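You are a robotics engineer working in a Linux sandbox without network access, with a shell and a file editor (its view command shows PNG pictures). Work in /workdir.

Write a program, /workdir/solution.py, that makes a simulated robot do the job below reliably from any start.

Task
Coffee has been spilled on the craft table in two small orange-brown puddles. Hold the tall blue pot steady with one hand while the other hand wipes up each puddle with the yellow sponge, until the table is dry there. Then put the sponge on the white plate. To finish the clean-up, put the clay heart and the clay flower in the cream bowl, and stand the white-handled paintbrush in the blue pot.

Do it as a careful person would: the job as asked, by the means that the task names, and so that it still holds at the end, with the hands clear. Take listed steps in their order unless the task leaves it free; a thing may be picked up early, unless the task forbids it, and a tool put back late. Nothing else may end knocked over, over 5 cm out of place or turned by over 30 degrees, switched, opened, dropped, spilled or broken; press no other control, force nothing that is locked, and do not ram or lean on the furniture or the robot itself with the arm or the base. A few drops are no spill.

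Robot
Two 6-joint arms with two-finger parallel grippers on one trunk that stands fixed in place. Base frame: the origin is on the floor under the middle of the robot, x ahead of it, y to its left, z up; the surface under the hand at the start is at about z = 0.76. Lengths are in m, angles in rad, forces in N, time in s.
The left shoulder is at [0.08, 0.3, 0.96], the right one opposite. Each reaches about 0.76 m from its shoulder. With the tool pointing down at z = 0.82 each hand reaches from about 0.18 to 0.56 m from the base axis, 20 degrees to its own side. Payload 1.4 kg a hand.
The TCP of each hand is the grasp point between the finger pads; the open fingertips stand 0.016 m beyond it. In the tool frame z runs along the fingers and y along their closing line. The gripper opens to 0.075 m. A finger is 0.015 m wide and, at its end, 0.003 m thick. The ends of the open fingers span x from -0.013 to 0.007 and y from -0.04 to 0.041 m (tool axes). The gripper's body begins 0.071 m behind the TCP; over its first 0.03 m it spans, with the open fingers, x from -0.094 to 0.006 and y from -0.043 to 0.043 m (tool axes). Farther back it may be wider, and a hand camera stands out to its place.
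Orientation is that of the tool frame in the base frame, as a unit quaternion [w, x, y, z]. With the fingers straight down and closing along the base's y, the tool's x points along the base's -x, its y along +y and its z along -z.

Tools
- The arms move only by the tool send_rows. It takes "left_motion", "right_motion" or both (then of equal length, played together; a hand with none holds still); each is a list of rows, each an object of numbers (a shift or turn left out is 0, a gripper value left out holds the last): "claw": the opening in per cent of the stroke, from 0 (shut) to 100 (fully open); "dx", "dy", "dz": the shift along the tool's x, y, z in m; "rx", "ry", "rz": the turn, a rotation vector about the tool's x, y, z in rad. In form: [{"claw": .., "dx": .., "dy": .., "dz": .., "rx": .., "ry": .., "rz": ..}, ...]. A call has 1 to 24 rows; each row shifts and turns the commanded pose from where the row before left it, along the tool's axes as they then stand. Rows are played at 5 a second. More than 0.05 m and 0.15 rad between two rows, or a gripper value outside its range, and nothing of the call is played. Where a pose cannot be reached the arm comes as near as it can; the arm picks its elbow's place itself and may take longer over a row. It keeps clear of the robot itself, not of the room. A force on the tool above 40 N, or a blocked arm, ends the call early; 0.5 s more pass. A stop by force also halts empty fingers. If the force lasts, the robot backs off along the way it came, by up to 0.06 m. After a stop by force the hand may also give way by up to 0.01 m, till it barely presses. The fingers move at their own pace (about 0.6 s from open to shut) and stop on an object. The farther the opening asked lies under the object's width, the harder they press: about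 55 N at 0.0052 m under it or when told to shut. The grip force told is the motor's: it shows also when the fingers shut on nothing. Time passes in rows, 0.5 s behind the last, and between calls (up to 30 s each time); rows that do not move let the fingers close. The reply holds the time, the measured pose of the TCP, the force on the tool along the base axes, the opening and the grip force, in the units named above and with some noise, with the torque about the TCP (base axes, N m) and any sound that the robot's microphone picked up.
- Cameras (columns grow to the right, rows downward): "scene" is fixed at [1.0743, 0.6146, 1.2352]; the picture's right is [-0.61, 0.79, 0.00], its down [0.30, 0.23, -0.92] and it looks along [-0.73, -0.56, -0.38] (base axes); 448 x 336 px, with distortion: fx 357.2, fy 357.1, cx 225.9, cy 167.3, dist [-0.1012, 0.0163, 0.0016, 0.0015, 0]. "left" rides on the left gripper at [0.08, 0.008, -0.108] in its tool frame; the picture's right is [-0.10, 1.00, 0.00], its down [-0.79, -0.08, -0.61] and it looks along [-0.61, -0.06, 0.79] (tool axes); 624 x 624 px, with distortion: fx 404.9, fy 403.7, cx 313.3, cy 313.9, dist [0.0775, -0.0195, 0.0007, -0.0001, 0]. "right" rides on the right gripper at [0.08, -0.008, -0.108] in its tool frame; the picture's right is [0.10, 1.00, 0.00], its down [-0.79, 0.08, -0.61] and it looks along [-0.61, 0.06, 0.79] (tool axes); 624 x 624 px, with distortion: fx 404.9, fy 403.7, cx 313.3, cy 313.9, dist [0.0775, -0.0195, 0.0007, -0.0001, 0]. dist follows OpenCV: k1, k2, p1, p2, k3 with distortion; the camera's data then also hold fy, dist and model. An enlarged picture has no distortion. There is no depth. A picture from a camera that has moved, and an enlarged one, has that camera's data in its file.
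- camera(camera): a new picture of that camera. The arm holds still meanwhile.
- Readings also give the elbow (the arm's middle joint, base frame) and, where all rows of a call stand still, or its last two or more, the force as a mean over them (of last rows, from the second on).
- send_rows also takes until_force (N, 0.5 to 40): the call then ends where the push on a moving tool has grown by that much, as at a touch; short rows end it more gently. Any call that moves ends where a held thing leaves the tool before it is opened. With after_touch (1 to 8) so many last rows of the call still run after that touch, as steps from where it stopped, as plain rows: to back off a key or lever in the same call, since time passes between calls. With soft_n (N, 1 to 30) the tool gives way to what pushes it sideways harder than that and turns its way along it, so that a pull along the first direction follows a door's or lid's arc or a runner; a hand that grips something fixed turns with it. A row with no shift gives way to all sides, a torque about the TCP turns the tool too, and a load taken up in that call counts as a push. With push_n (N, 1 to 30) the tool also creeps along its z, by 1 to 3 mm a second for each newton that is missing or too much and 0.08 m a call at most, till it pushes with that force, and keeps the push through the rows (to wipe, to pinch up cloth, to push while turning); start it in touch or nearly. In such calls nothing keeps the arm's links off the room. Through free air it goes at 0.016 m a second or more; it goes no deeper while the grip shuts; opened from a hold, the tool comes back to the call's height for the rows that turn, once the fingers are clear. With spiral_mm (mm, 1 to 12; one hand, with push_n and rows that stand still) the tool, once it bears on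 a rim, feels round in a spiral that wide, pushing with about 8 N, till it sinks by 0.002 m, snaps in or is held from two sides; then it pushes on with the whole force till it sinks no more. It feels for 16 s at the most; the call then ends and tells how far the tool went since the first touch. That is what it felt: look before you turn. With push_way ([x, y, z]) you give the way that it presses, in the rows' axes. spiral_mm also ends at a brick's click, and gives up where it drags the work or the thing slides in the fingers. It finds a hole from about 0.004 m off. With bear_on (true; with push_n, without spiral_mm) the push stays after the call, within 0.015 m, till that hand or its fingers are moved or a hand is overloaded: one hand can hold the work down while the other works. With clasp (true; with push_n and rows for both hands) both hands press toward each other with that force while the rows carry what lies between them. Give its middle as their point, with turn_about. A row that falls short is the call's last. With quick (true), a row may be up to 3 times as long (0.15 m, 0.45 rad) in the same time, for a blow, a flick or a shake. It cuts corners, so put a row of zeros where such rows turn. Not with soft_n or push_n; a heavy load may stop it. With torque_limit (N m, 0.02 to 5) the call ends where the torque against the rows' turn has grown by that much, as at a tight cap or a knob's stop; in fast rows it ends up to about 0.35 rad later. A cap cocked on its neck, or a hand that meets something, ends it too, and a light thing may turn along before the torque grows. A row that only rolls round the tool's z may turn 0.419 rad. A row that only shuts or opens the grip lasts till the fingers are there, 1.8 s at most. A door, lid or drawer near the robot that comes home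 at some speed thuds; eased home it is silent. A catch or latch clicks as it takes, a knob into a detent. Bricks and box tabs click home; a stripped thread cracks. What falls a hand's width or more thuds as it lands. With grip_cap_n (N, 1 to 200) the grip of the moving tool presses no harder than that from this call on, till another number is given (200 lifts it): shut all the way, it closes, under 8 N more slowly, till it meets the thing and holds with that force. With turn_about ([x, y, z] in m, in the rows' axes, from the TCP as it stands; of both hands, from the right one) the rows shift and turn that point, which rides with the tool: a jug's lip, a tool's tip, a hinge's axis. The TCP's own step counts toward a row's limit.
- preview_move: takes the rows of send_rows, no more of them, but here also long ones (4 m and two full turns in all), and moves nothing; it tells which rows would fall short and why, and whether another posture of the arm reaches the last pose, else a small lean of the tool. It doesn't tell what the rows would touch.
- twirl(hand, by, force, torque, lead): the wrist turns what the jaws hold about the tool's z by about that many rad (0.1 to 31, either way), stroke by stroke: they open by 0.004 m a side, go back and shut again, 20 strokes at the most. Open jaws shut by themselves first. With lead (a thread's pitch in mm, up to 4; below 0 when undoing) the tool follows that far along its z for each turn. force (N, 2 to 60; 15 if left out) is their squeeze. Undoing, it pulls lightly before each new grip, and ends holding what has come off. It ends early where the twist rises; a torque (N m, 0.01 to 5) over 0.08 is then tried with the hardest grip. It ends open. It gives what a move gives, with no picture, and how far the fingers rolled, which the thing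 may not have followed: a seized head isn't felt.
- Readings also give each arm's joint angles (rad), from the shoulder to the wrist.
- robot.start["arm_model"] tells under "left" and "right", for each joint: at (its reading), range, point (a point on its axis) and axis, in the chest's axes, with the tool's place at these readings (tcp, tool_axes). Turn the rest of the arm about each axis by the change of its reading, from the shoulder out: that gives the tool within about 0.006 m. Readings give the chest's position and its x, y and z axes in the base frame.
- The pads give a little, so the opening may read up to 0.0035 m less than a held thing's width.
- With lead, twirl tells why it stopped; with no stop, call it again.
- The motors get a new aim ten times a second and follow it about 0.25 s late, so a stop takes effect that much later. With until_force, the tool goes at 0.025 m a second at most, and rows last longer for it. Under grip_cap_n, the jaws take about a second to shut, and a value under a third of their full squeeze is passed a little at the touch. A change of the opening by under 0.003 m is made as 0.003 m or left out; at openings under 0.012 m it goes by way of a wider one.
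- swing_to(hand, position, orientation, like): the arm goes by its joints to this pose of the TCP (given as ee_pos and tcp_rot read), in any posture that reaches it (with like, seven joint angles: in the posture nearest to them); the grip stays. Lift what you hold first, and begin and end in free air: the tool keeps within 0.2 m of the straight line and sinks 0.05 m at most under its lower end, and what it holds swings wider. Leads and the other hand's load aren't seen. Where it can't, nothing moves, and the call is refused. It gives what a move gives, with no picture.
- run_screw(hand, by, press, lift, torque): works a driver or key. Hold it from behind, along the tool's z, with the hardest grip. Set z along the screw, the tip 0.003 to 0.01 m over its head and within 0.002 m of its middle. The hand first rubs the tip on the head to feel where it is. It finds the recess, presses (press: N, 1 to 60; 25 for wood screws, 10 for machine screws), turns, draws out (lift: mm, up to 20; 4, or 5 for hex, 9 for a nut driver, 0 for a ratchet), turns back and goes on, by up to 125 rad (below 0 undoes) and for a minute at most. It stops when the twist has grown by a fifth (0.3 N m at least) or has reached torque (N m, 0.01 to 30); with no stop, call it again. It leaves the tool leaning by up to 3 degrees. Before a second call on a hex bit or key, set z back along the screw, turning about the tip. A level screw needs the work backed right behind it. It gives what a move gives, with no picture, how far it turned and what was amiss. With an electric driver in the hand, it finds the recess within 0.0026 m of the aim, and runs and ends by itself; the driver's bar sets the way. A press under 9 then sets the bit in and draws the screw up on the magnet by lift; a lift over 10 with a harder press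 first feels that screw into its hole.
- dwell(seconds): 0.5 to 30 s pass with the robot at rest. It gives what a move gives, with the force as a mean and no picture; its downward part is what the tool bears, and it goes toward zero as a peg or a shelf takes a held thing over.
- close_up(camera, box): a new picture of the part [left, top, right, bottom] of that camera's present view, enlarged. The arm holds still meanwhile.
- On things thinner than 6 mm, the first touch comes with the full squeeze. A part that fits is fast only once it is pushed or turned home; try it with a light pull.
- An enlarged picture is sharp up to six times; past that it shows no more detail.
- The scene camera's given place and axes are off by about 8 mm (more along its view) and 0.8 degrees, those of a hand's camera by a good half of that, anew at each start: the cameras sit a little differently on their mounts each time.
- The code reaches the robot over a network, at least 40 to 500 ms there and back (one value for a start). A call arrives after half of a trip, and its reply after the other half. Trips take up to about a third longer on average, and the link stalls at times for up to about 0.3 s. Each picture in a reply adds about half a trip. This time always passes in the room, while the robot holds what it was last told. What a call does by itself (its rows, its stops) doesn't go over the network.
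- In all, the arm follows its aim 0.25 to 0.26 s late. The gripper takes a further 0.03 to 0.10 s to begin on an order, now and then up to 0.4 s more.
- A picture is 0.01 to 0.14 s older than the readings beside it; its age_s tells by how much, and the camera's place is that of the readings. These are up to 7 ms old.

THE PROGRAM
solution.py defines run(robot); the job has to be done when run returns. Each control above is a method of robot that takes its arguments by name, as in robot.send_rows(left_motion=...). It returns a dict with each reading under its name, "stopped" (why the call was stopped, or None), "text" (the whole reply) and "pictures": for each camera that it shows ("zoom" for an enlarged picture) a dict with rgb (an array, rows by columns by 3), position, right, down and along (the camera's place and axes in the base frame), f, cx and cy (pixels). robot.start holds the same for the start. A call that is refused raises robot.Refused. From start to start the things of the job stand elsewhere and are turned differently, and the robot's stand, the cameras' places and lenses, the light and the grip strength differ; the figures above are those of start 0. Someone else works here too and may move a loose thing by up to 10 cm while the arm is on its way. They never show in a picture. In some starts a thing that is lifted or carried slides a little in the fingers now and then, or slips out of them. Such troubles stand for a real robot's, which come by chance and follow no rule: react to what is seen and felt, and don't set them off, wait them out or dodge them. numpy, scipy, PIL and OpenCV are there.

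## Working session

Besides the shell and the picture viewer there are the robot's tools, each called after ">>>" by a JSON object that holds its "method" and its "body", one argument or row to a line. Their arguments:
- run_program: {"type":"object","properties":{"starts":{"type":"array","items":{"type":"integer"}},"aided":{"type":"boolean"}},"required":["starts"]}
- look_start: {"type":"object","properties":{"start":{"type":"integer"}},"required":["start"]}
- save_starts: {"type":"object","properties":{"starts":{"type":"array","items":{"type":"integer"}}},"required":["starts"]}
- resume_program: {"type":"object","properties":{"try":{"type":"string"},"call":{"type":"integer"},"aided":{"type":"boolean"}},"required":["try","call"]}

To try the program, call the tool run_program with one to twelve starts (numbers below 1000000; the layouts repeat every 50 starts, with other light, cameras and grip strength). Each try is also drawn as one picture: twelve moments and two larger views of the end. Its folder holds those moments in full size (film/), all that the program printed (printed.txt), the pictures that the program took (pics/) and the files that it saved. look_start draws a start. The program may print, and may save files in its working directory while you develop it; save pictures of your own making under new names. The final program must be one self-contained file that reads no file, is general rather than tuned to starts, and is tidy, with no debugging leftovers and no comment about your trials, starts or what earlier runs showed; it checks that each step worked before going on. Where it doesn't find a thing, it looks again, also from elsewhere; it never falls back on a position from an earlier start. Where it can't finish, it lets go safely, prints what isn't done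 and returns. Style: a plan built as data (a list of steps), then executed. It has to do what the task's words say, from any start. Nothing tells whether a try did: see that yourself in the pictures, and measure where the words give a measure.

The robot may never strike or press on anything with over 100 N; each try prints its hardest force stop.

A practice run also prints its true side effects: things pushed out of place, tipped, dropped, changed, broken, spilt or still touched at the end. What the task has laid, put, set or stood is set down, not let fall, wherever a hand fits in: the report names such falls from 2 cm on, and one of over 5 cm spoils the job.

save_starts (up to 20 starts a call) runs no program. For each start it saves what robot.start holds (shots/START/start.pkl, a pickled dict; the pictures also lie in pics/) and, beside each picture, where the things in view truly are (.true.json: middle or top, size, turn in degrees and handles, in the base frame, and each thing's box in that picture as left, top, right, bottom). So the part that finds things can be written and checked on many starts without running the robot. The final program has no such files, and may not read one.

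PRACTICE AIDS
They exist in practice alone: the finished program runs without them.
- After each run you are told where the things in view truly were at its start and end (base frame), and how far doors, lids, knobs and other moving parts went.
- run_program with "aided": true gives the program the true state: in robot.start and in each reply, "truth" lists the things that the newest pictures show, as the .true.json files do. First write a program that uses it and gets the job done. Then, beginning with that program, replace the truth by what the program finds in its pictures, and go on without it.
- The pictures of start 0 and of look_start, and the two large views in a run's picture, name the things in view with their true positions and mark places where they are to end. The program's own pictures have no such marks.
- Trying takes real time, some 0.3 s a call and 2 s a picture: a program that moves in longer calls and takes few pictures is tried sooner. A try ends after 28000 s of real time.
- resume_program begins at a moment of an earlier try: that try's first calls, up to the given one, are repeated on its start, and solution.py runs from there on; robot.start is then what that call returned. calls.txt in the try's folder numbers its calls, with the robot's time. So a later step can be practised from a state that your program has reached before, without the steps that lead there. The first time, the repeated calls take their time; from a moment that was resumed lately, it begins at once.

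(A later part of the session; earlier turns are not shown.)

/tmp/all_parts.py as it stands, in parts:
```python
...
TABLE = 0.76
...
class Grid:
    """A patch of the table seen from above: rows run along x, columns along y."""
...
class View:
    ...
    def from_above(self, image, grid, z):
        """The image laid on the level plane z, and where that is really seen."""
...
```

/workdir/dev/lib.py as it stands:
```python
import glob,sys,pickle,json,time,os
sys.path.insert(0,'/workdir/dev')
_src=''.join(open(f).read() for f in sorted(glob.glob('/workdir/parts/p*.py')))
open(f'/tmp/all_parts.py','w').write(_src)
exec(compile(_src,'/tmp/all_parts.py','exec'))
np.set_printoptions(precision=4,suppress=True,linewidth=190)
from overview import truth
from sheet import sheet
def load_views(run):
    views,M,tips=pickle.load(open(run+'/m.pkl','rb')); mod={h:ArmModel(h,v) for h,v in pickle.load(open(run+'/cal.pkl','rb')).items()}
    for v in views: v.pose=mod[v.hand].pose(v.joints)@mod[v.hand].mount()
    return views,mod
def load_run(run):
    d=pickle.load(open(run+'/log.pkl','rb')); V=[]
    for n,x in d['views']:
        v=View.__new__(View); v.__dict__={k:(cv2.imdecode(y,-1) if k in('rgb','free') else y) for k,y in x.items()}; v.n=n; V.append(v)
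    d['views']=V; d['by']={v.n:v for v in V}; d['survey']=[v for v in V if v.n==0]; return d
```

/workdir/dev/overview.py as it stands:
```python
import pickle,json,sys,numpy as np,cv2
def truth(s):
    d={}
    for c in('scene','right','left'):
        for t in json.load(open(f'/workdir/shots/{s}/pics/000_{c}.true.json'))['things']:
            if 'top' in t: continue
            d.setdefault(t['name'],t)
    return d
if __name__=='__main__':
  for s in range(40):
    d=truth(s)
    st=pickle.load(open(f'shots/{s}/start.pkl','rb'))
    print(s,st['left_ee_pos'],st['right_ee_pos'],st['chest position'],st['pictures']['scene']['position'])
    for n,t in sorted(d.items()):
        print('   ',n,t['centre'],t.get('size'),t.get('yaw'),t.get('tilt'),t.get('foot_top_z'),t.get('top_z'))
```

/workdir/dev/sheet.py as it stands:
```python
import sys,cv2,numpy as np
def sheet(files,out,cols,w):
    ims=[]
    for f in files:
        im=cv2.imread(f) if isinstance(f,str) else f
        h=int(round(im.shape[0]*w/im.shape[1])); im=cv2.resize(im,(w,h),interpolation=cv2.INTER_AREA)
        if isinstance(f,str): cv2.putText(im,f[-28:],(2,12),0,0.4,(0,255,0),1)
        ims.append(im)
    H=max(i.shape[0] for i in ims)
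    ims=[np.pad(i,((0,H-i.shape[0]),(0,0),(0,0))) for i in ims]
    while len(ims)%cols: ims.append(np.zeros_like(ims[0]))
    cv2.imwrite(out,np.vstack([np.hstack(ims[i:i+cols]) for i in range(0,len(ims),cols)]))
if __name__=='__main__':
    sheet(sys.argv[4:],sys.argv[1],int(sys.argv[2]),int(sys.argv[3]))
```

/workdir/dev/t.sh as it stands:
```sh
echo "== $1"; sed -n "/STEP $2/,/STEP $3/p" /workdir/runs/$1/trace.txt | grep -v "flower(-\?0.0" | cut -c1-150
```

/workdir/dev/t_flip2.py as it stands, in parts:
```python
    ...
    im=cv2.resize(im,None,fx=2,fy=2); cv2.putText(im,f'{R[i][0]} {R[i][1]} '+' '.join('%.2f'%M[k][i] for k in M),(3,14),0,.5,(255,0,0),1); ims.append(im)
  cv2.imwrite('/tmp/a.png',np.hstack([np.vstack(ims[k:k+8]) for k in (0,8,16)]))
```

```bash
cd /workdir && cat parts/p8_steps.py | head -420
```

```text
# ------------------------------------------------------------------------ handling

DESTINATION = {"sponge": "plate", "heart": "bowl", "flower": "bowl", "brush": "pot"}


def filling(job, dish):
    return sum(SHAPES[name].level for name in job.put_away if DESTINATION[name] == dish.name)


def destination(job, name):
    place = locate(job, DESTINATION[name])
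    place.contents = ()
    return standing_in(place) if name == "brush" else lying_in(name, place, filling(job, place))


def holds(arm):
    """Whether the fingers still feel what they have taken."""
    return bool(arm.grasp) and arm.squeeze > 2 and arm.opening > 0.0025


def close_on(job, arm, grasp):
    """Hover over a thing, look at it once more, come down round it and shut the fingers on it."""
    handling = HANDLING[grasp.name]
    arm.open_to(min(arm.opening, grasp.opening))
    job.move(arm, approach(job.things[grasp.name].pose @ grasp.hold)[0])
    arm.open_to(grasp.opening)
    hover, above, pose = approach(confirm(job, grasp.name, look(job, arm)).pose @ grasp.hold)
    arm.way_out = [above, hover]
    arm.follow(above)
    arm.settle(above, 0.003)
    confirm(job, grasp.name, look(job, arm))
    arm.settle(pose, 0.012, tries=2)
    if arm.pose[2, 3] - pose[2, 3] < 0.012:     # else the hand has come down on something
        arm.settle(pose, 0.002)
    if arm.pose[2, 3] - pose[2, 3] < 0.005:
        arm.grip(0.0, handling.force)
        arm.grasp = grasp
    if not (holds(arm) and abs(arm.opening - grasp.width) < 0.008 + handling.give):
        arm.grasp = None
        job.failed_grasps.append(grasp)
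        job.distrust(grasp.name)
        arm.open_to(grasp.opening)
        raise Trouble(f"the fingers did not get round the {grasp.name}")


def pick_up(job, arm, grasp):
    close_on(job, arm, grasp)
    thing = job.things.pop(grasp.name)
    if "bowl" in job.things:
        arm.way_out = [out_from_under(thing, job.things["bowl"]) @ pose for pose in arm.way_out]
    arm.withdraw()
    if not holds(arm):
        raise Trouble(f"the {grasp.name} did not come up")


def way_to(job, arm, target):
    cost, way = job.best_way(arm, arm.grasp, target)
    if not np.isfinite(cost):
        name = arm.grasp.name
        let_go(job)
        raise Trouble(f"the {name} cannot be brought there in this grasp")
    return way


def set_down(job, arm, way, check=lambda: None):
    """Lower what the hand holds until it rests, let go and come away; check is called on the way."""
    grasp = arm.grasp
    arm.way_out = [way[0]]
    for leg in (way[:2], way[2:-1]):
        arm.follow(*leg)
        check()
    for depth in np.arange(0, 0.026, 0.005):
        goal = shift(z=-depth) @ way[-1]
        if joint_room(arm.model.joints(goal)) < 0.015:
            break
        arm.slide(goal)
        if arm.pose[2, 3] - goal[2, 3] > (0.003 if depth else 0.007):
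            break
    eased = shift(z=0.003) @ arm.pose
    arm.follow(eased)
    arm.settle(eased, 0.002)
    if not holds(arm):
        raise Trouble(f"the {grasp.name} slipped")
    job.lose(arm.held)
    arm.grasp = None
    arm.grip(grasp.release)
    if arm.opening < grasp.release - 0.001:                     # the fingers bear on the dish's wall
        arm.grip(arm.opening - 0.003)
    if (arm.pose @ np.linalg.inv(grasp.hold))[2, 0] > 0.7:      # a standing thing is left sideways
        arm.open_to(0.04)
        arm.way_out = list(backing_off(eased))
    else:
        for rise in (0.008, 0.032):                             # the second leg makes up for the first one's drift
            arm.slide(shift(z=rise) @ eased)
    arm.withdraw()


def park(job, arm, target):
    cost, way = job.best_way(arm, arm.grasp, target)
    if not np.isfinite(cost):
        raise Stuck(f"there is no room to put the {arm.grasp.name} down")
    job.move(arm, way[0])
    set_down(job, arm, way)


def unhand(arm):
    opening, arm.grasp = arm.grasp.opening, None
    arm.grip(opening)
    arm.withdraw()


def release_pot(job):
    if job.holder("pot"):
        unhand(job.holder("pot"))


def rest(job, arm):
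    if joint_distance(arm.model.joints(rest_pose(arm.hand)) - arm.aim) > 0.05:
        job.move(arm, rest_pose(arm.hand))


def push(job, arm, thing, way):
    arm.open_to(0.0)
    job.move(arm, way[0])
    confirm(job, thing.name, look(job, arm))
    arm.way_out = [way[-2], way[-2] @ np.linalg.inv(way[2]) @ way[0]]
    job.lose(replace(thing, xy=thing.xy + (way[-1] - way[2])[:2, 3]))
    arm.follow(way[1])
    arm.settle(way[2], 0.002)
    arm.slide(way[-1], 0.005)
    arm.slide(way[-1])
    arm.withdraw()


def slide_dish(job, arm, grasp, target):
    end = job.best_way(arm, grasp, target)[1][-1]
    close_on(job, arm, grasp)
    try:
        arm.slide(shift(z=0.003) @ arm.pose)
        arm.slide(shift(z=0.003) @ end, 0.004)
        arm.settle(shift(z=0.002) @ end, 0.003)
        arm.slide(shift(z=-0.002) @ end)
    finally:
        job.lose(arm.held)
        arm.way_out = list(approach(arm.pose)[1::-1])
        unhand(arm)


def rearrange(job, thing, arms, targets):
    """Make a thing graspable: lay it elsewhere, or push it clear, or else ease a dish away from it."""
    parking = job.parking(thing.name, arms, targets())
    _, arm, grasp = job.best_grasp(thing, job.free_arms(), [parking])
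    if arm:
        pick_up(job, arm, grasp)
        return park(job, arm, parking)
    _, arm, way = job.best_push(thing, arms, targets())
    if arm:
        return push(job, arm, thing, way)
    for dish in (locate(job, "pot"), locate(job, "bowl")):
        aside = job.aside(dish, thing, arms, targets)
        _, arm, grasp = job.best_grasp(dish, job.free_arms(), [aside])
        if arm:
            return slide_dish(job, arm, grasp, aside)
    raise Stuck(f"there is no way to grasp the {thing.name}")


def take(job, name, arms, targets):
    """Pick a thing up so that it can be brought to what targets() lists; returns the arm that holds it."""
    for _ in range(6):
        if job.holder(name):
            return job.holder(name)
        thing, places = locate(job, name), targets()
        clear_hands(job)
        _, arm, grasp = job.best_grasp(thing, arms, places)
        if arm:
            pick_up(job, arm, grasp)
        elif job.holder("pot"):
            release_pot(job)
        else:
            rearrange(job, thing, arms, targets)
    raise Stuck(f"the {name} is too hard to get at")


def seen_in(job, guess, place, just_set_down):
    """Whether a new view shows a thing in its dish."""
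    if guess.name == "brush":
        place.contents = (STANDING_BRUSH,)
        view = look_at(job, disc(place.xy, 0.05, TABLE + SHAPES["pot"].level), job.free_arms(), "pot")
        pot = sight(job, "pot", view)
        return pot.is_sure(0.6, 0.75) and handle_in(view, pot)
    size, base = SHAPES[place.name].size, HOLLOWS[place.name][0][1] + filling(job, place)
    view = look_at(job, disc(place.xy, 0.05, TABLE + base + 0.02), job.free_arms())
    middle, reach = confirm(job, place.name, view).xy, size + SHAPES[guess.name].size
    thing = find(guess.name, [view], [], (middle - reach, middle + reach), base)
    least_fit = 0.7 if just_set_down or thing.lies_like(guess) else 0.87
    return thing.is_sure(0.7, least_fit) and norm(thing.xy - middle) < 0.55 * size


def lies_in_place(job, name, just_set_down=False):
    """Whether a thing has left the fingers over its dish, and is seen in it."""
    guess, place = job.things.get(name), job.things.get(DESTINATION[name])
    if name in job.lost and place and norm(guess.xy - place.xy) < SHAPES[place.name].size + 0.01:
        for _ in range(4):
            with suppress(Misplaced):       # the dish may have been moved with the thing in it
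                if seen_in(job, guess, locate(job, place.name, but=name), just_set_down):
                    return True
    return False


# --------------------------------------------------------------------------- steps

def survey(job):
    job.views = views = calibrate(job)
    job.things, job.lost = {}, set()
    for name in SHAPES:
        job.things[name] = find(name, views, job.besides(*job.lost))
        if not job.things[name].is_sure():
            job.lost.add(name)
    bare = find_bare_table(views, job.besides(*job.lost))
    if bare is None:
        raise Trouble("the table's edges are not seen")
    job.bare = bare
    locate_all(job)
    job.homes = {name: thing.xy for name, thing in job.things.items()}


def seek_puddles(job):
    puddles = find_puddles(job.views, job.besides(), job.bare)
    if len(puddles) < 2:
        job.views += [look_at(job, disc((np.mean(job.bare), y), 0.13, TABLE), job.free_arms())
                      for y in (-0.36, -0.12, 0.12, 0.36)]
        raise Trouble("the two puddles are not seen")
    job.puddles = puddles[:2]


def take_sponge(job):
    def targets():
        return [*(wiping(puddle, job.besides("sponge")) for puddle in job.puddles), destination(job, "sponge")]

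    hand = "left" if job.puddles[0][:, 1].mean() > locate(job, "pot").xy[1] else "right"
    return take(job, "sponge", [job.arms[hand]], targets)


def hold_pot(job):
    wiper = take_sponge(job)
    if job.holder("pot"):
        return
    pot, arm = job.things["pot"], job.other(wiper)
    targets = [wiping(puddle, job.besides()) for puddle in job.puddles]
    candidates, options = job.open_grasps(pot, [arm]), []
    for cost, _, grasp in candidates[::1 + len(candidates) // 50]:
        with arm.reserving(approach(pot.pose @ grasp.hold)):
            options.append((cost + sum(job.best_way(wiper, wiper.grasp, target)[0] for target in targets), grasp))
    cost, grasp = min(options, key=COST, default=(np.inf, None))
    if not np.isfinite(cost):
        let_go(job)
        raise Trouble("no hold on the pot leaves room to wipe")
    close_on(job, arm, grasp)


def wipe_puddles(job):
    while job.puddles:
        wet = job.puddles[0]
        for faintest in (0.05, 0.08, 0.12, 0.12):
            recover(job)
            hold_pot(job)
            arm = job.holder("sponge")
            hover, *lap = way_to(job, arm, wiping(wet, job.besides()))
            a, b, c, d = shift(z=-0.012) @ lap[::2]
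            job.move(arm, hover)
            arm.way_out = [hover]
            arm.follow(a, b, c, d, a, c, b, d, c, b, a, d, a, step=0.008)
            arm.withdraw()
            wet = wet_points(job, job.puddles[0], faintest)
            if not len(wet):
                break
        else:
            raise Trouble("a puddle is still wet")
        job.puddles.pop(0)


def bring(job, name):
    place = DESTINATION[name]
    arm = watcher = take(job, name, job.free_arms(), lambda: [destination(job, name)])
    rest(job, job.other(arm))
    way, planned_at = way_to(job, arm, destination(job, name)), job.things[place].xy
    job.move(arm, way[0])
    if name == "brush":
        watcher = job.other(arm)
        with arm.reserving([*way, *backing_off(way[-1])]):
            view = watch_brush(job, arm)
    else:
        view = look(job, watcher)
    way = shift(*confirm(job, place, view).xy - planned_at) @ way
    set_down(job, arm, way, lambda: confirm(job, place, look(job, watcher)))


def put_away(job, name):
    if not lies_in_place(job, name):
        bring(job, name)
        if not lies_in_place(job, name, just_set_down=True):
            job.lost.add(DESTINATION[name])
            raise Trouble(f"the {name} is not seen in its place")
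    del job.things[name]
    job.lost.remove(name)
    job.put_away.append(name)


def clear_hands(job):
    for arm in sorted(job.free_arms(), key=lambda arm: arm is not job.moved_last):
        with suppress(Blocked):         # the other arm may have to make way first
            rest(job, arm)
    for arm in job.free_arms():
        rest(job, arm)


def let_go(job):
    release_pot(job)
    for arm in job.arms.values():
        if arm.grasp:
            name, hold = arm.grasp.name, arm.grasp.hold     # the table turns back what has swivelled too far
            arm.grasp = min(grasps(name), key=lambda grasp: norm(twist_between(grasp.hold, hold)))
            rest(job, job.other(arm))
            park(job, arm, job.parking(name, [arm], []))


def recover(job):
    """Note what has left the fingers, and come away from the table."""
    for arm in job.arms.values():
        if arm.grasp:
            arm.read(job.robot.dwell(seconds=0.5))
            if not holds(arm):
                job.lose(arm.held)
                job.failed_grasps.append(arm.grasp)
                arm.grasp = None
    for arm in job.free_arms():
        arm.withdraw()
```

View /workdir/runs/039_start302/film.png

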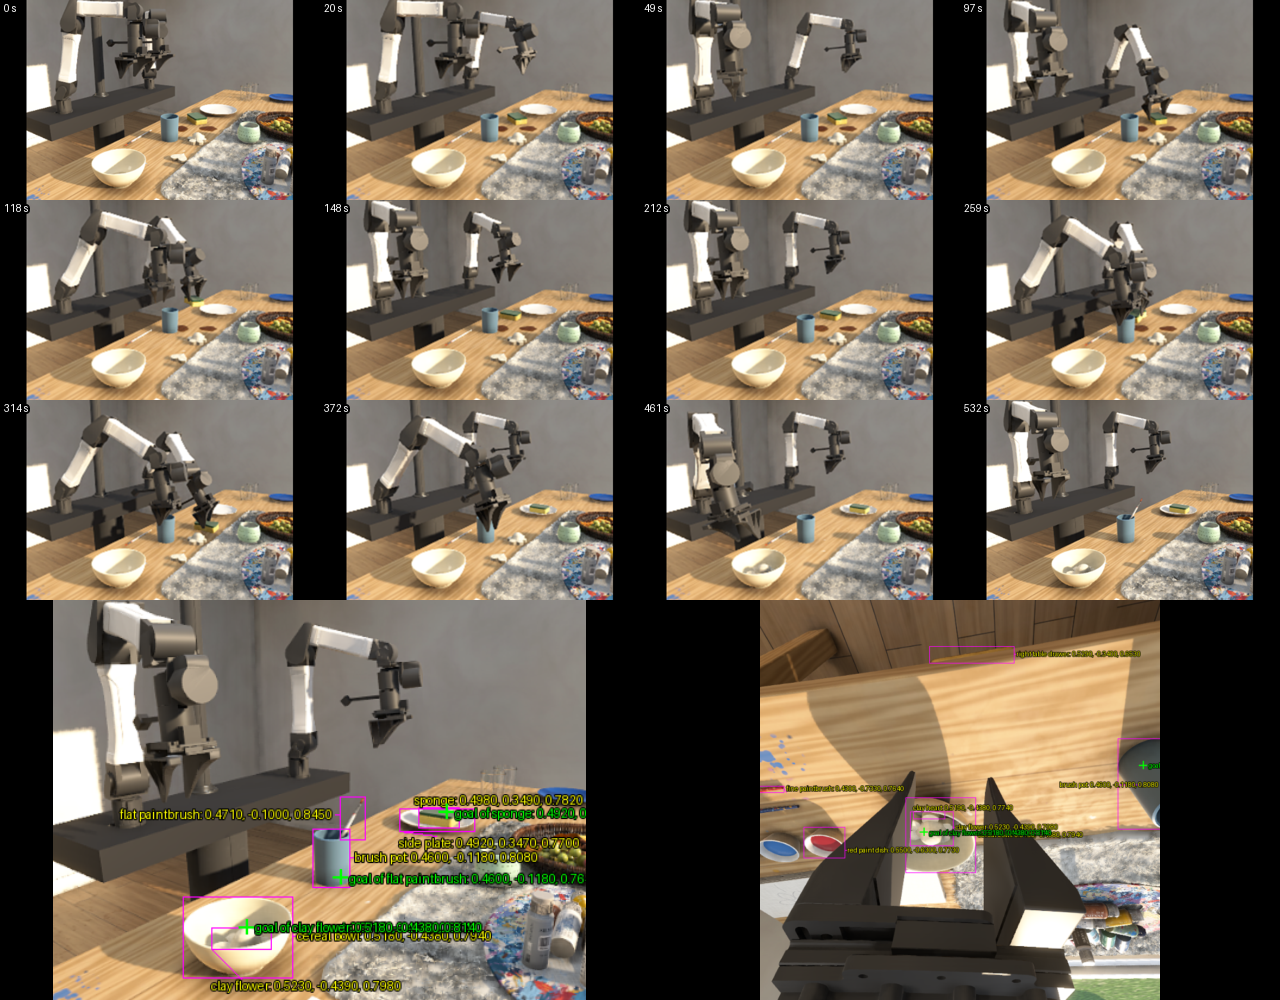

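```bash
cd /workdir && cat > /tmp/t.py <<'E'
import sys; sys.path.insert(0,'dev')
from lib import *
d=load_run('runs/039_start302'); P=np.vstack(d['puddles'][:2]); c=(P.min(0)+P.max(0))/2; g=Grid(c-(.2,.1),c+(.0599,.0999),.001)
print(c,[ (p.min(0),p.max(0)) for p in d['puddles']])
ims=[]
for v in d['views']:
    flat,seen=v.from_above(v.rgb,g,TABLE)
    if seen[70:110,50:100].mean()>0.5:
        im=(flat[...,::-1]*seen[...,None]).astype(np.uint8)[:260,:200].copy(); cv2.putText(im,f'{v.n}{(v.hand or "s")[0]}',(3,18),0,.6,(255,0,0),2); ims.append(im)
print(len(ims))
ims+=[ims[0]*0]*(-len(ims)%9)
cv2.imwrite('/tmp/a.png',np.vstack([np.hstack(ims[k:k+9]) for k in range(0,len(ims),9)]))
E
python /tmp/t.py; sh dev/t.sh 039_start302 "hold" "wipe" | cut -c1-200 | head -60
```

```text
[0.486 0.055] [(array([ 0.396, -0.012]), array([0.472, 0.056])), (array([0.512, 0.062]), array([0.576, 0.122]))]
19
== 039_start302
[38] STEP hold the pot steady
[39] grasp pot right w5 tilt0 c0.0 [-0.03  -0.017]
[41]    TRUTH moved pot [ 0.467 -0.101  0.808] [ 0.427 -0.037  0.808] -28.0 0
[42]    TRUTH moved pot [ 0.427 -0.037  0.808] [ 0.419 -0.025  0.808] -26.0 0
hold the pot steady: the pot is not seen where it was
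[45]    see pot(0.418,-0.021,0) s1.07 v1.00
[50]      slide miss [1.7 0.3 1.2]
[51]      slide miss [2.3 0.2 2.8]
[52]    inhand sponge [-6.  1. -1.] tilt None 1 w 0.0462 at [0.41  0.181 0.776]
[52]      slide miss [3.1 0.2 4.9]
hold the pot steady: no hold on the pot leaves room to wipe
[59]    see sponge(0.408,0.183,1) s1.06 v1.00
[60] REARRANGE sponge
[60] grasp pot right w5 tilt15 c0.0 [-0.031  0.011]
[63]    see pot(0.419,-0.020,0) s0.95 v0.95
[67]    see pot(0.422,-0.021,0) s0.90 v0.82
[69]    TRUTH moved pot [ 0.419 -0.025  0.808] [ 0.422 -0.019  0.81 ] -18.0 4
[69]    held w6.5 F22.1
[70]      slide miss [ 0.   0.  -2.9]
[71]    TRUTH moved pot [ 0.422 -0.019  0.81 ] [ 0.448 -0.092  0.809] -18.0 2
[72]    TRUTH moved pot [ 0.448 -0.092  0.809] [ 0.45  -0.098  0.809] -17.0 2
[72]      slide miss [-5.3 13.9 -2.4]
[73]    TRUTH moved pot [ 0.45  -0.098  0.809] [ 0.452 -0.112  0.809] -17.0 2
[73]      slide miss [-3.3  0.5 -1.9]
[74]      slide miss [-3.2  0.6 -1.6]
[75]      slide miss [-3.9 -2.9 -1.9]
[76]      slide miss [ 0.4 -2.6  1.8]
[80]    see pot(0.458,-0.114,0) s1.10 v1.00
[82] grasp sponge left w60 tilt30 c0.1 [-0.005  0.   ]
[84]    see sponge(0.406,0.181,1) s1.03 v1.00
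[87]    see sponge(0.407,0.182,0) s0.95 v0.97
[90]    held w46.2 F5.7
[91]    inhand sponge [-2.  1.  5.] tilt None 0 w 0.046 at [0.378 0.182 0.855]
[91] grasp pot right w5 tilt10 c0.0 [-0.007 -0.033]
[93]    see pot(0.458,-0.118,0) s1.09 v0.92
[96]    see pot(0.459,-0.119,0) s1.09 v0.76
[98]    held w7.1 F28.4
[98] STEP wipe the puddles dry
```

View /tmp/a.png

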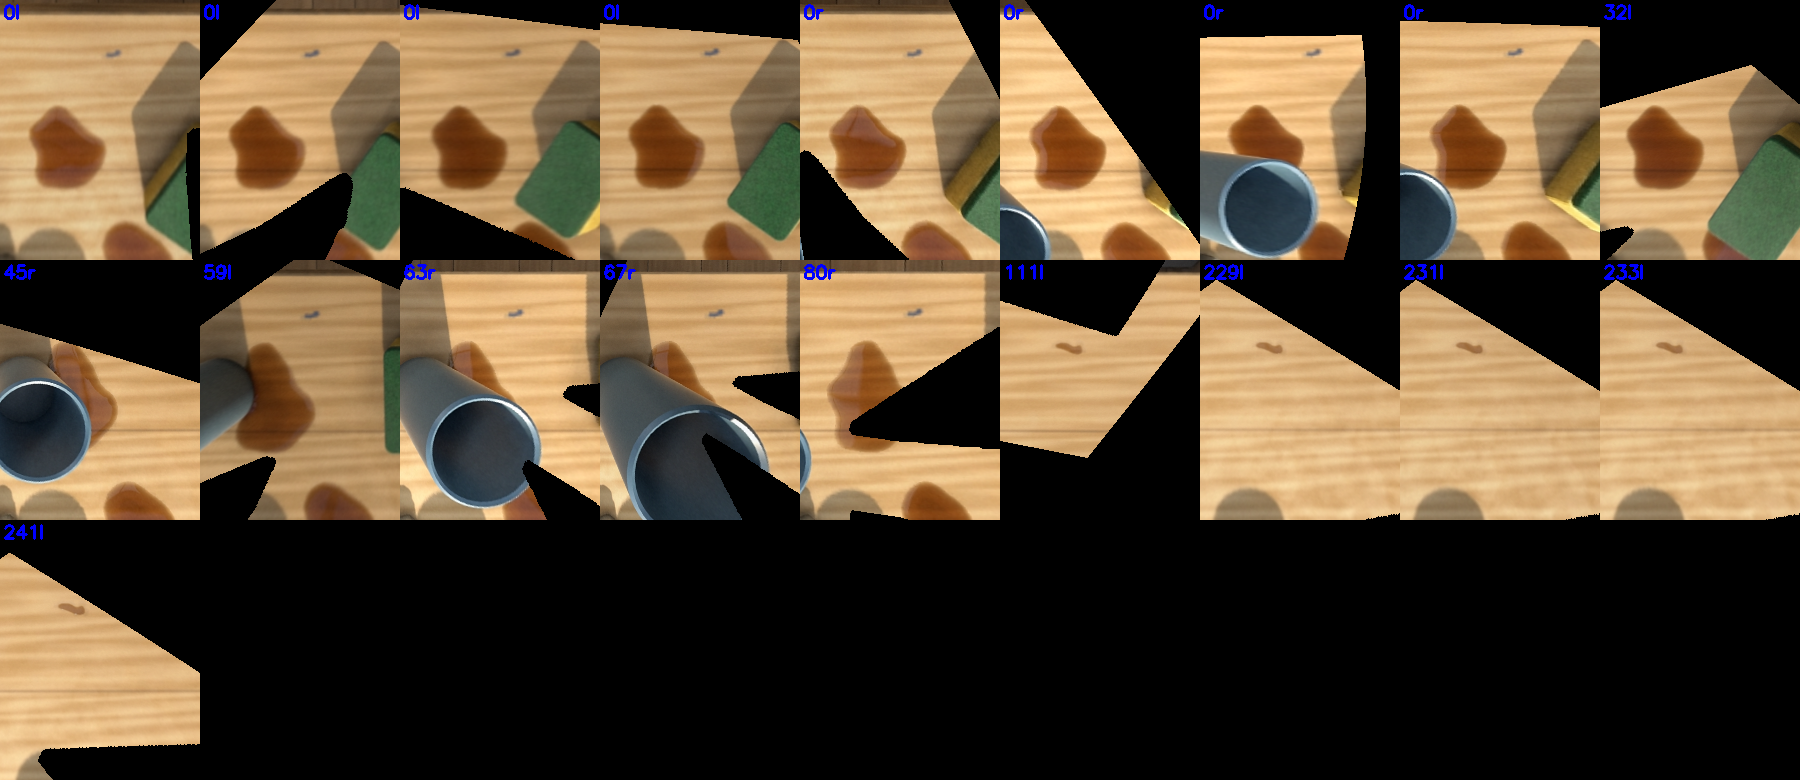

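```bash
cd /workdir && cat parts/p7_look.py parts/p9_run.py
```

```text
# ------------------------------------------------------------------------- looking

SURVEY = ((0.34, 0.26, 1.02, 0, 3), (0.46, 0.36, 1.0, -75, 20), (0.44, 0.17, 1.0, -40, 18),
          (0.53, 0.24, 0.95, 0, 25), (0.46, 0.2, 1.0, 85, 20), (0.38, 0.4, 0.98, 20, 5))   # x, y, z, roll, tilt


def survey_poses(hand, aside=0.0):
    for x, y, z, roll, tilt in SURVEY:
        position = (x, (y + aside) * SIDE[hand], z)
        yield tool_pose(position, azimuth(hand, position), tilt * DEG, roll=-roll * DEG * SIDE[hand])


def calibrate(job):
    """Picture the table from many poses of both hands and fit the arms to it; returns the views."""
    views, tips = [], {}
    for aside in (0.0, 0.05, -0.03):
        for arm in job.arms.values():
            groups = {FULL_OPENING: [], 0.0: []}
            if job.robot.start[f"{arm.hand}_grip_width"] > FULL_OPENING - 0.001:
                groups[FULL_OPENING].append(View(job.robot.start["pictures"][arm.hand], arm.hand))
            for k, pose in enumerate(survey_poses(arm.hand, aside)):
                opening = FULL_OPENING if k in (0, len(SURVEY) - 1) else 0.0
                job.move(arm, pose)
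                arm.open_to(opening)
                groups[opening].append(arm.picture())
            for opening, group in groups.items():
                mask = gripper_mask(group)
                for view in group:
                    view.free = (~grow(mask, 6)).astype(np.uint8)
                    view.free[len(mask) * 5 // 6:] = 0
                views += group
                if opening:
                    rays = fingertip_rays(group[0], mask)
                    miss = meet_level(ArmModel(arm.hand).mount(), rays, OPEN_TIPS[:, 2]) - OPEN_TIPS[:, :2]
                    if abs(miss).max() < 0.035 and norm(miss[0] - miss[1]) < 0.025:
                        tips[arm.hand] = rays
        matches = match_views(views)
        if matches and len({*matches[0], *matches[1]}) >= 2 * len(SURVEY):
            models, miss = fit_arms(views, matches, tips)
            if miss < 0.003:
                for hand, model in models.items():
                    job.arms[hand].model = model
                for view in views:
                    view.pose = models[view.hand].pose(view.joints) @ models[view.hand].mount()
                return views
    raise Trouble("the pictures of the table do not agree with each other")


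def vantages(job, arm, points, ignore, facing):
    """Tool poses from which the hand's camera sees the points: for each, its cost, the arm and the pose."""
    middle, other = points.mean(0), job.other(arm)
    yaw, tilt, roll, distance, aside = every(np.linspace(-1, 1, 5), np.linspace(0, 1.25, 6), np.linspace(-1.5, 1.5, 5),
                                             (0.22, 0.28, 0.35, 0.45), (-0.5, 0, 0.5))
    poses = (tool_pose(middle, azimuth(arm.hand, middle) + yaw, tilt, roll=roll)
             @ shift(distance * (0.3 - 0.2 * abs(aside)) - 0.08, distance * aside, 0.108 - distance))
    joints = arm.model.joints(poses)
    travel = joint_distance(joints - arm.aim)
    usable = ((joint_room(joints) > 0.06) & (travel > 0.3) & (job.gaps(arm, poses, arm.balls).min(1) > 0.03)
              & (gap_to_table(place_balls(poses, arm.balls)) > SAFE_HEIGHT))
    if not usable.any():
        return []
    across_body = ramp(-SIDE[arm.hand] * joints[:, 0], 0.9, 1.4)
    poses, effort = poses[usable], (0.25 * travel + abs(aside) + 0.5 * yaw**4 + 3 * across_body)[usable]
    view = arm.locate(View(job.robot.start["pictures"][arm.hand], arm.hand))
    pixels = view.project(apply(arm.model.pose(view.joints) @ np.linalg.inv(poses), points))
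    seen = cv2.remap(view.free, pixels.astype(np.float32), None, cv2.INTER_NEAREST) > 0
    cameras = (poses @ arm.model.mount())[:, :3, 3]
    rays = at_height(points[:, None] + (cameras[:, None] - points)[:, :, None] * np.linspace([0.08], [0.7], 12), 0.0)
    seen &= gap_to_things(rays, job.besides(ignore)) > 0
    seen &= gap_to_balls(rays, arm_balls(other.hand, other.pose, other.balls)) > 0.008
    offset = cameras - middle
    slant = norm(np.cross(offset, facing)) / (offset @ facing)
    costs = 8 * (1 - seen.mean(1)) + slant**2 + 3 * norm(offset) + effort
    return [(cost, arm, pose) for cost, pose in zip(costs, poses)]


def sight(job, name, view):
    """A thing as a view shows it at its known place; raises if the view shows that it is not there."""
    known, others, reach = job.things[name], job.besides(name), SHAPES[name].size + 0.1
    here = refine(known, [view], others)
    best = find(name, [view], others, (known.xy - reach, known.xy + reach), known.base)
    leniency = 0.1 * min(job.doubts[name], 2)
    elsewhere = best.is_sure(0.45, max(1, here.fit + 0.12) + leniency) and 0.006 < norm(best.xy - here.xy) < 0.125
    should_show = here.in_view > 0.1 + 0.004 / SHAPES[name].size    # the fit strays towards what is in view
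    if elsewhere or should_show and here.fit < 0.56 - leniency:
        job.doubts[name] += 1
        if elsewhere:
            job.lose(replace(known, xy=best.xy))
        else:
            job.distrust(name)
        raise Misplaced(f"the {name} is not seen where it was")
    return here


def look(job, arm):
    """A view by one hand's camera, without what the other arm hides; checks that the tall things are in place."""
    view, other = arm.locate(arm.picture()), job.other(arm)
    for *centre, radius in arm_balls(other.hand, other.pose, hand_balls(other.hand, other.opening)):
        depth = (centre - view.pose[:3, 3]) @ view.pose[:3, 2]
        if depth > 0.05:
            pixel = view.project(np.array(centre)).astype(int).tolist()
            cv2.circle(view.free, pixel, round(view.focal[0] * (radius + 0.008) / depth), 0, -1)
    for name in ("pot", "bowl"):
        if name in job.things.keys() - job.lost and not job.holder(name) and job.doubts[name] < 2:
            sight(job, name, view)
    return view


def look_at(job, points, arms, ignore=None, facing=(0, 0, 1)):
    """A view of the points from the side that they face, by the best placed of these arms at a new pose."""
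    options = [option for arm in arms for option in vantages(job, arm, points, ignore, facing)]
    for _, arm, pose in sorted(options, key=COST)[:24:3]:
        with suppress(Blocked):
            job.move(arm, pose)
            return look(job, arm)
    raise Trouble("no hand can get a view")


def seek(job, guess):
    """Look for a thing where it may be, then round about, then all over the table."""
    name, shape, expected = guess.name, SHAPES[guess.name], guess
    under = [thing for thing in job.besides() if (name, thing.name) == ("sponge", "plate")]
    others = [thing for thing in job.besides(*job.lost) if thing not in under]
    beyond_doubt = (0.97, 1.15) if name == "brush" else (0.75, 1.0)     # the brush has to show its bristles
    across = sorted(np.arange(-0.5, 0.55, 0.2), key=lambda y: abs(y - guess.xy[1]))
    for place in [guess.xy, guess.xy, *ring(guess.xy, 0.1, 0)[::4, :2], *((np.mean(job.bare), y) for y in across)]:
        place = np.clip(place, *WORK_AREA)
        for _ in range(2):
            view = look_at(job, disc(place, shape.size + 0.025, TABLE + shape.level), job.free_arms(), name)
            thing = find(name, [view], others, (place - 0.24, place + 0.24))
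            if not thing.is_sure(0.5, 0.8):
                break
            if name == "flower" and thing.in_view > 0.75:
                thing = either_way_up(thing, view)
            if thing.is_sure(*beyond_doubt) or thing.lies_like(expected):
                base = HOLLOWS["plate"][0][1] if gap_of_thing(name, thing.pose, under) < -0.015 else 0.0
                return replace(thing, base=base, contents=guess.contents)
            if thing.fit > 1.35 or thing.is_sure(0.97):
                expected = thing        # a second view that agrees will do
            place = thing.xy            # a likely but unsure find gets a look of its own
    return None


def locate_all(job, but=None):
    """Find the lost things again; what is nowhere to be seen is forgotten."""
    for name in (name for name in SHAPES if name in job.lost - {but}):
        job.things[name] = seek(job, job.things[name])
        job.lost.remove(name)
        if not job.things[name]:
            del job.things[name]


def locate(job, name, but=None):
    locate_all(job, but)
    if name not in job.things:
        raise Stuck(f"the {name} is nowhere to be seen")
    return job.things[name]


def confirm(job, name, view):
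    """Check that a thing is still where it was, and take its exact place if the view shows enough of it."""
    if job.things[name].upturned is None:       # from close by, a tipped face may be seen edge-on
        here = sight(job, name, view)
        if here.is_sure(0.6, 0.75):
            job.things[name] = here
    return job.things[name]


def watch_brush(job, arm):
    """The other hand's view of the brush over the pot; checks that it has not swivelled in the fingers."""
    watcher, pot, hold = job.other(arm), job.things["pot"], arm.grasp.hold
    points = np.vstack([pot.rim, apply(arm.pose, arm.grasp.load[::4])])
    side = arm.pose[:3, 1] * np.sign(arm.pose[:2, 1] @ (SHOULDER[watcher.hand][:2] - pot.xy))
    angles = np.arange(-90, 91) * DEG
    holds = hold @ shift(z=0.012) @ turn("y", angles) @ shift(z=-0.012)
    scores = []
    for steepness in (1.6, 0.8, 0.6):
        view = look_at(job, points, [watcher], "pot", side + (0, 0, steepness))
        scores.append(rod_scores(view, arm.pose @ np.linalg.inv(holds)) - 0.1 * ramp(abs(angles), 0, 15 * DEG))
        mean = np.convolve(np.mean(scores, 0), np.ones(3) / 3, "same")
        if abs(angles[mean > mean.max() - 0.2]).max() < 12 * DEG and mean.max() > 0.55:
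            break
    if abs(angles[mean.argmax()]) > 6 * DEG and mean.max() > 0.5:
        arm.grasp = replace(arm.grasp, hold=holds[mean.argmax()])
        raise Trouble("the brush has swivelled in the fingers")
    for _ in range(3):
        if sight(job, "pot", view).in_view > 0.6:
            break
        view = look_at(job, pot.rim, [watcher], "pot")
    return view


def wet_points(job, puddle, faintest):
    """The points in and round a puddle that still look stained, or that could not be seen."""
    grid = Grid(puddle.min(0) - 0.06, puddle.max(0) + 0.06, 0.001)
    away = cKDTree(puddle).query(grid.xy)[0]
    unseen, stained = away < 0.003, np.zeros(grid.shape, bool)
    for _ in range(4):
        wanted = grid.xy[grow(unseen, 8)]
        view = look_at(job, at_height(wanted[::1 + len(wanted) // 40], TABLE), job.free_arms())
        stain, seen = stain_map(view, grid, job.besides(), away > 0.008)
        stained |= grow(stain > faintest, -2) & (away < 0.015)
        unseen &= ~seen
        if not unseen.any():
            break
    return grid.xy[stained | unseen]


# ---------------------------------------------------------------------------- plan

@dataclass(frozen=True)
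class Step:
    text: str
    action: callable
    arguments: tuple = ()
    needs: str = "look over the table"      # the step without which it is left out
    tries: int = 8


PLAN = [
    Step("look over the table", survey, needs="", tries=3),
    Step("find the puddles", seek_puddles, tries=3),
    Step("take the sponge", take_sponge, needs="find the puddles"),
    Step("hold the pot steady", hold_pot, needs="take the sponge"),
    Step("wipe the puddles dry", wipe_puddles, needs="hold the pot steady"),
    Step("let go of the pot", release_pot),
    Step("put the sponge on the plate", put_away, ("sponge",)),
    Step("put the clay heart in the bowl", put_away, ("heart",)),
    Step("put the clay flower in the bowl", put_away, ("flower",)),
    Step("stand the paintbrush in the pot", put_away, ("brush",)),
    Step("take the hands clear", clear_hands, needs=""),
]
AFTER_FAILURE = Step("put down what is held", let_go)


def carry_out(job, step):
    for _ in range(step.tries):
        try:
            recover(job)
            step.action(job, *step.arguments)
            return True
        except (Trouble, Stuck, job.robot.Refused) as trouble:
            print(f"{step.text}: {trouble}")
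            if isinstance(trouble, Stuck):
                break
    return False


def run(robot):
    job, undone = Job(robot), []
    for step in PLAN:
        if step.needs in undone or not carry_out(job, step):
            undone.append(step.text)
            carry_out(job, AFTER_FAILURE)
    print("Not done: " + "; ".join(undone) if undone else "All done.")
```

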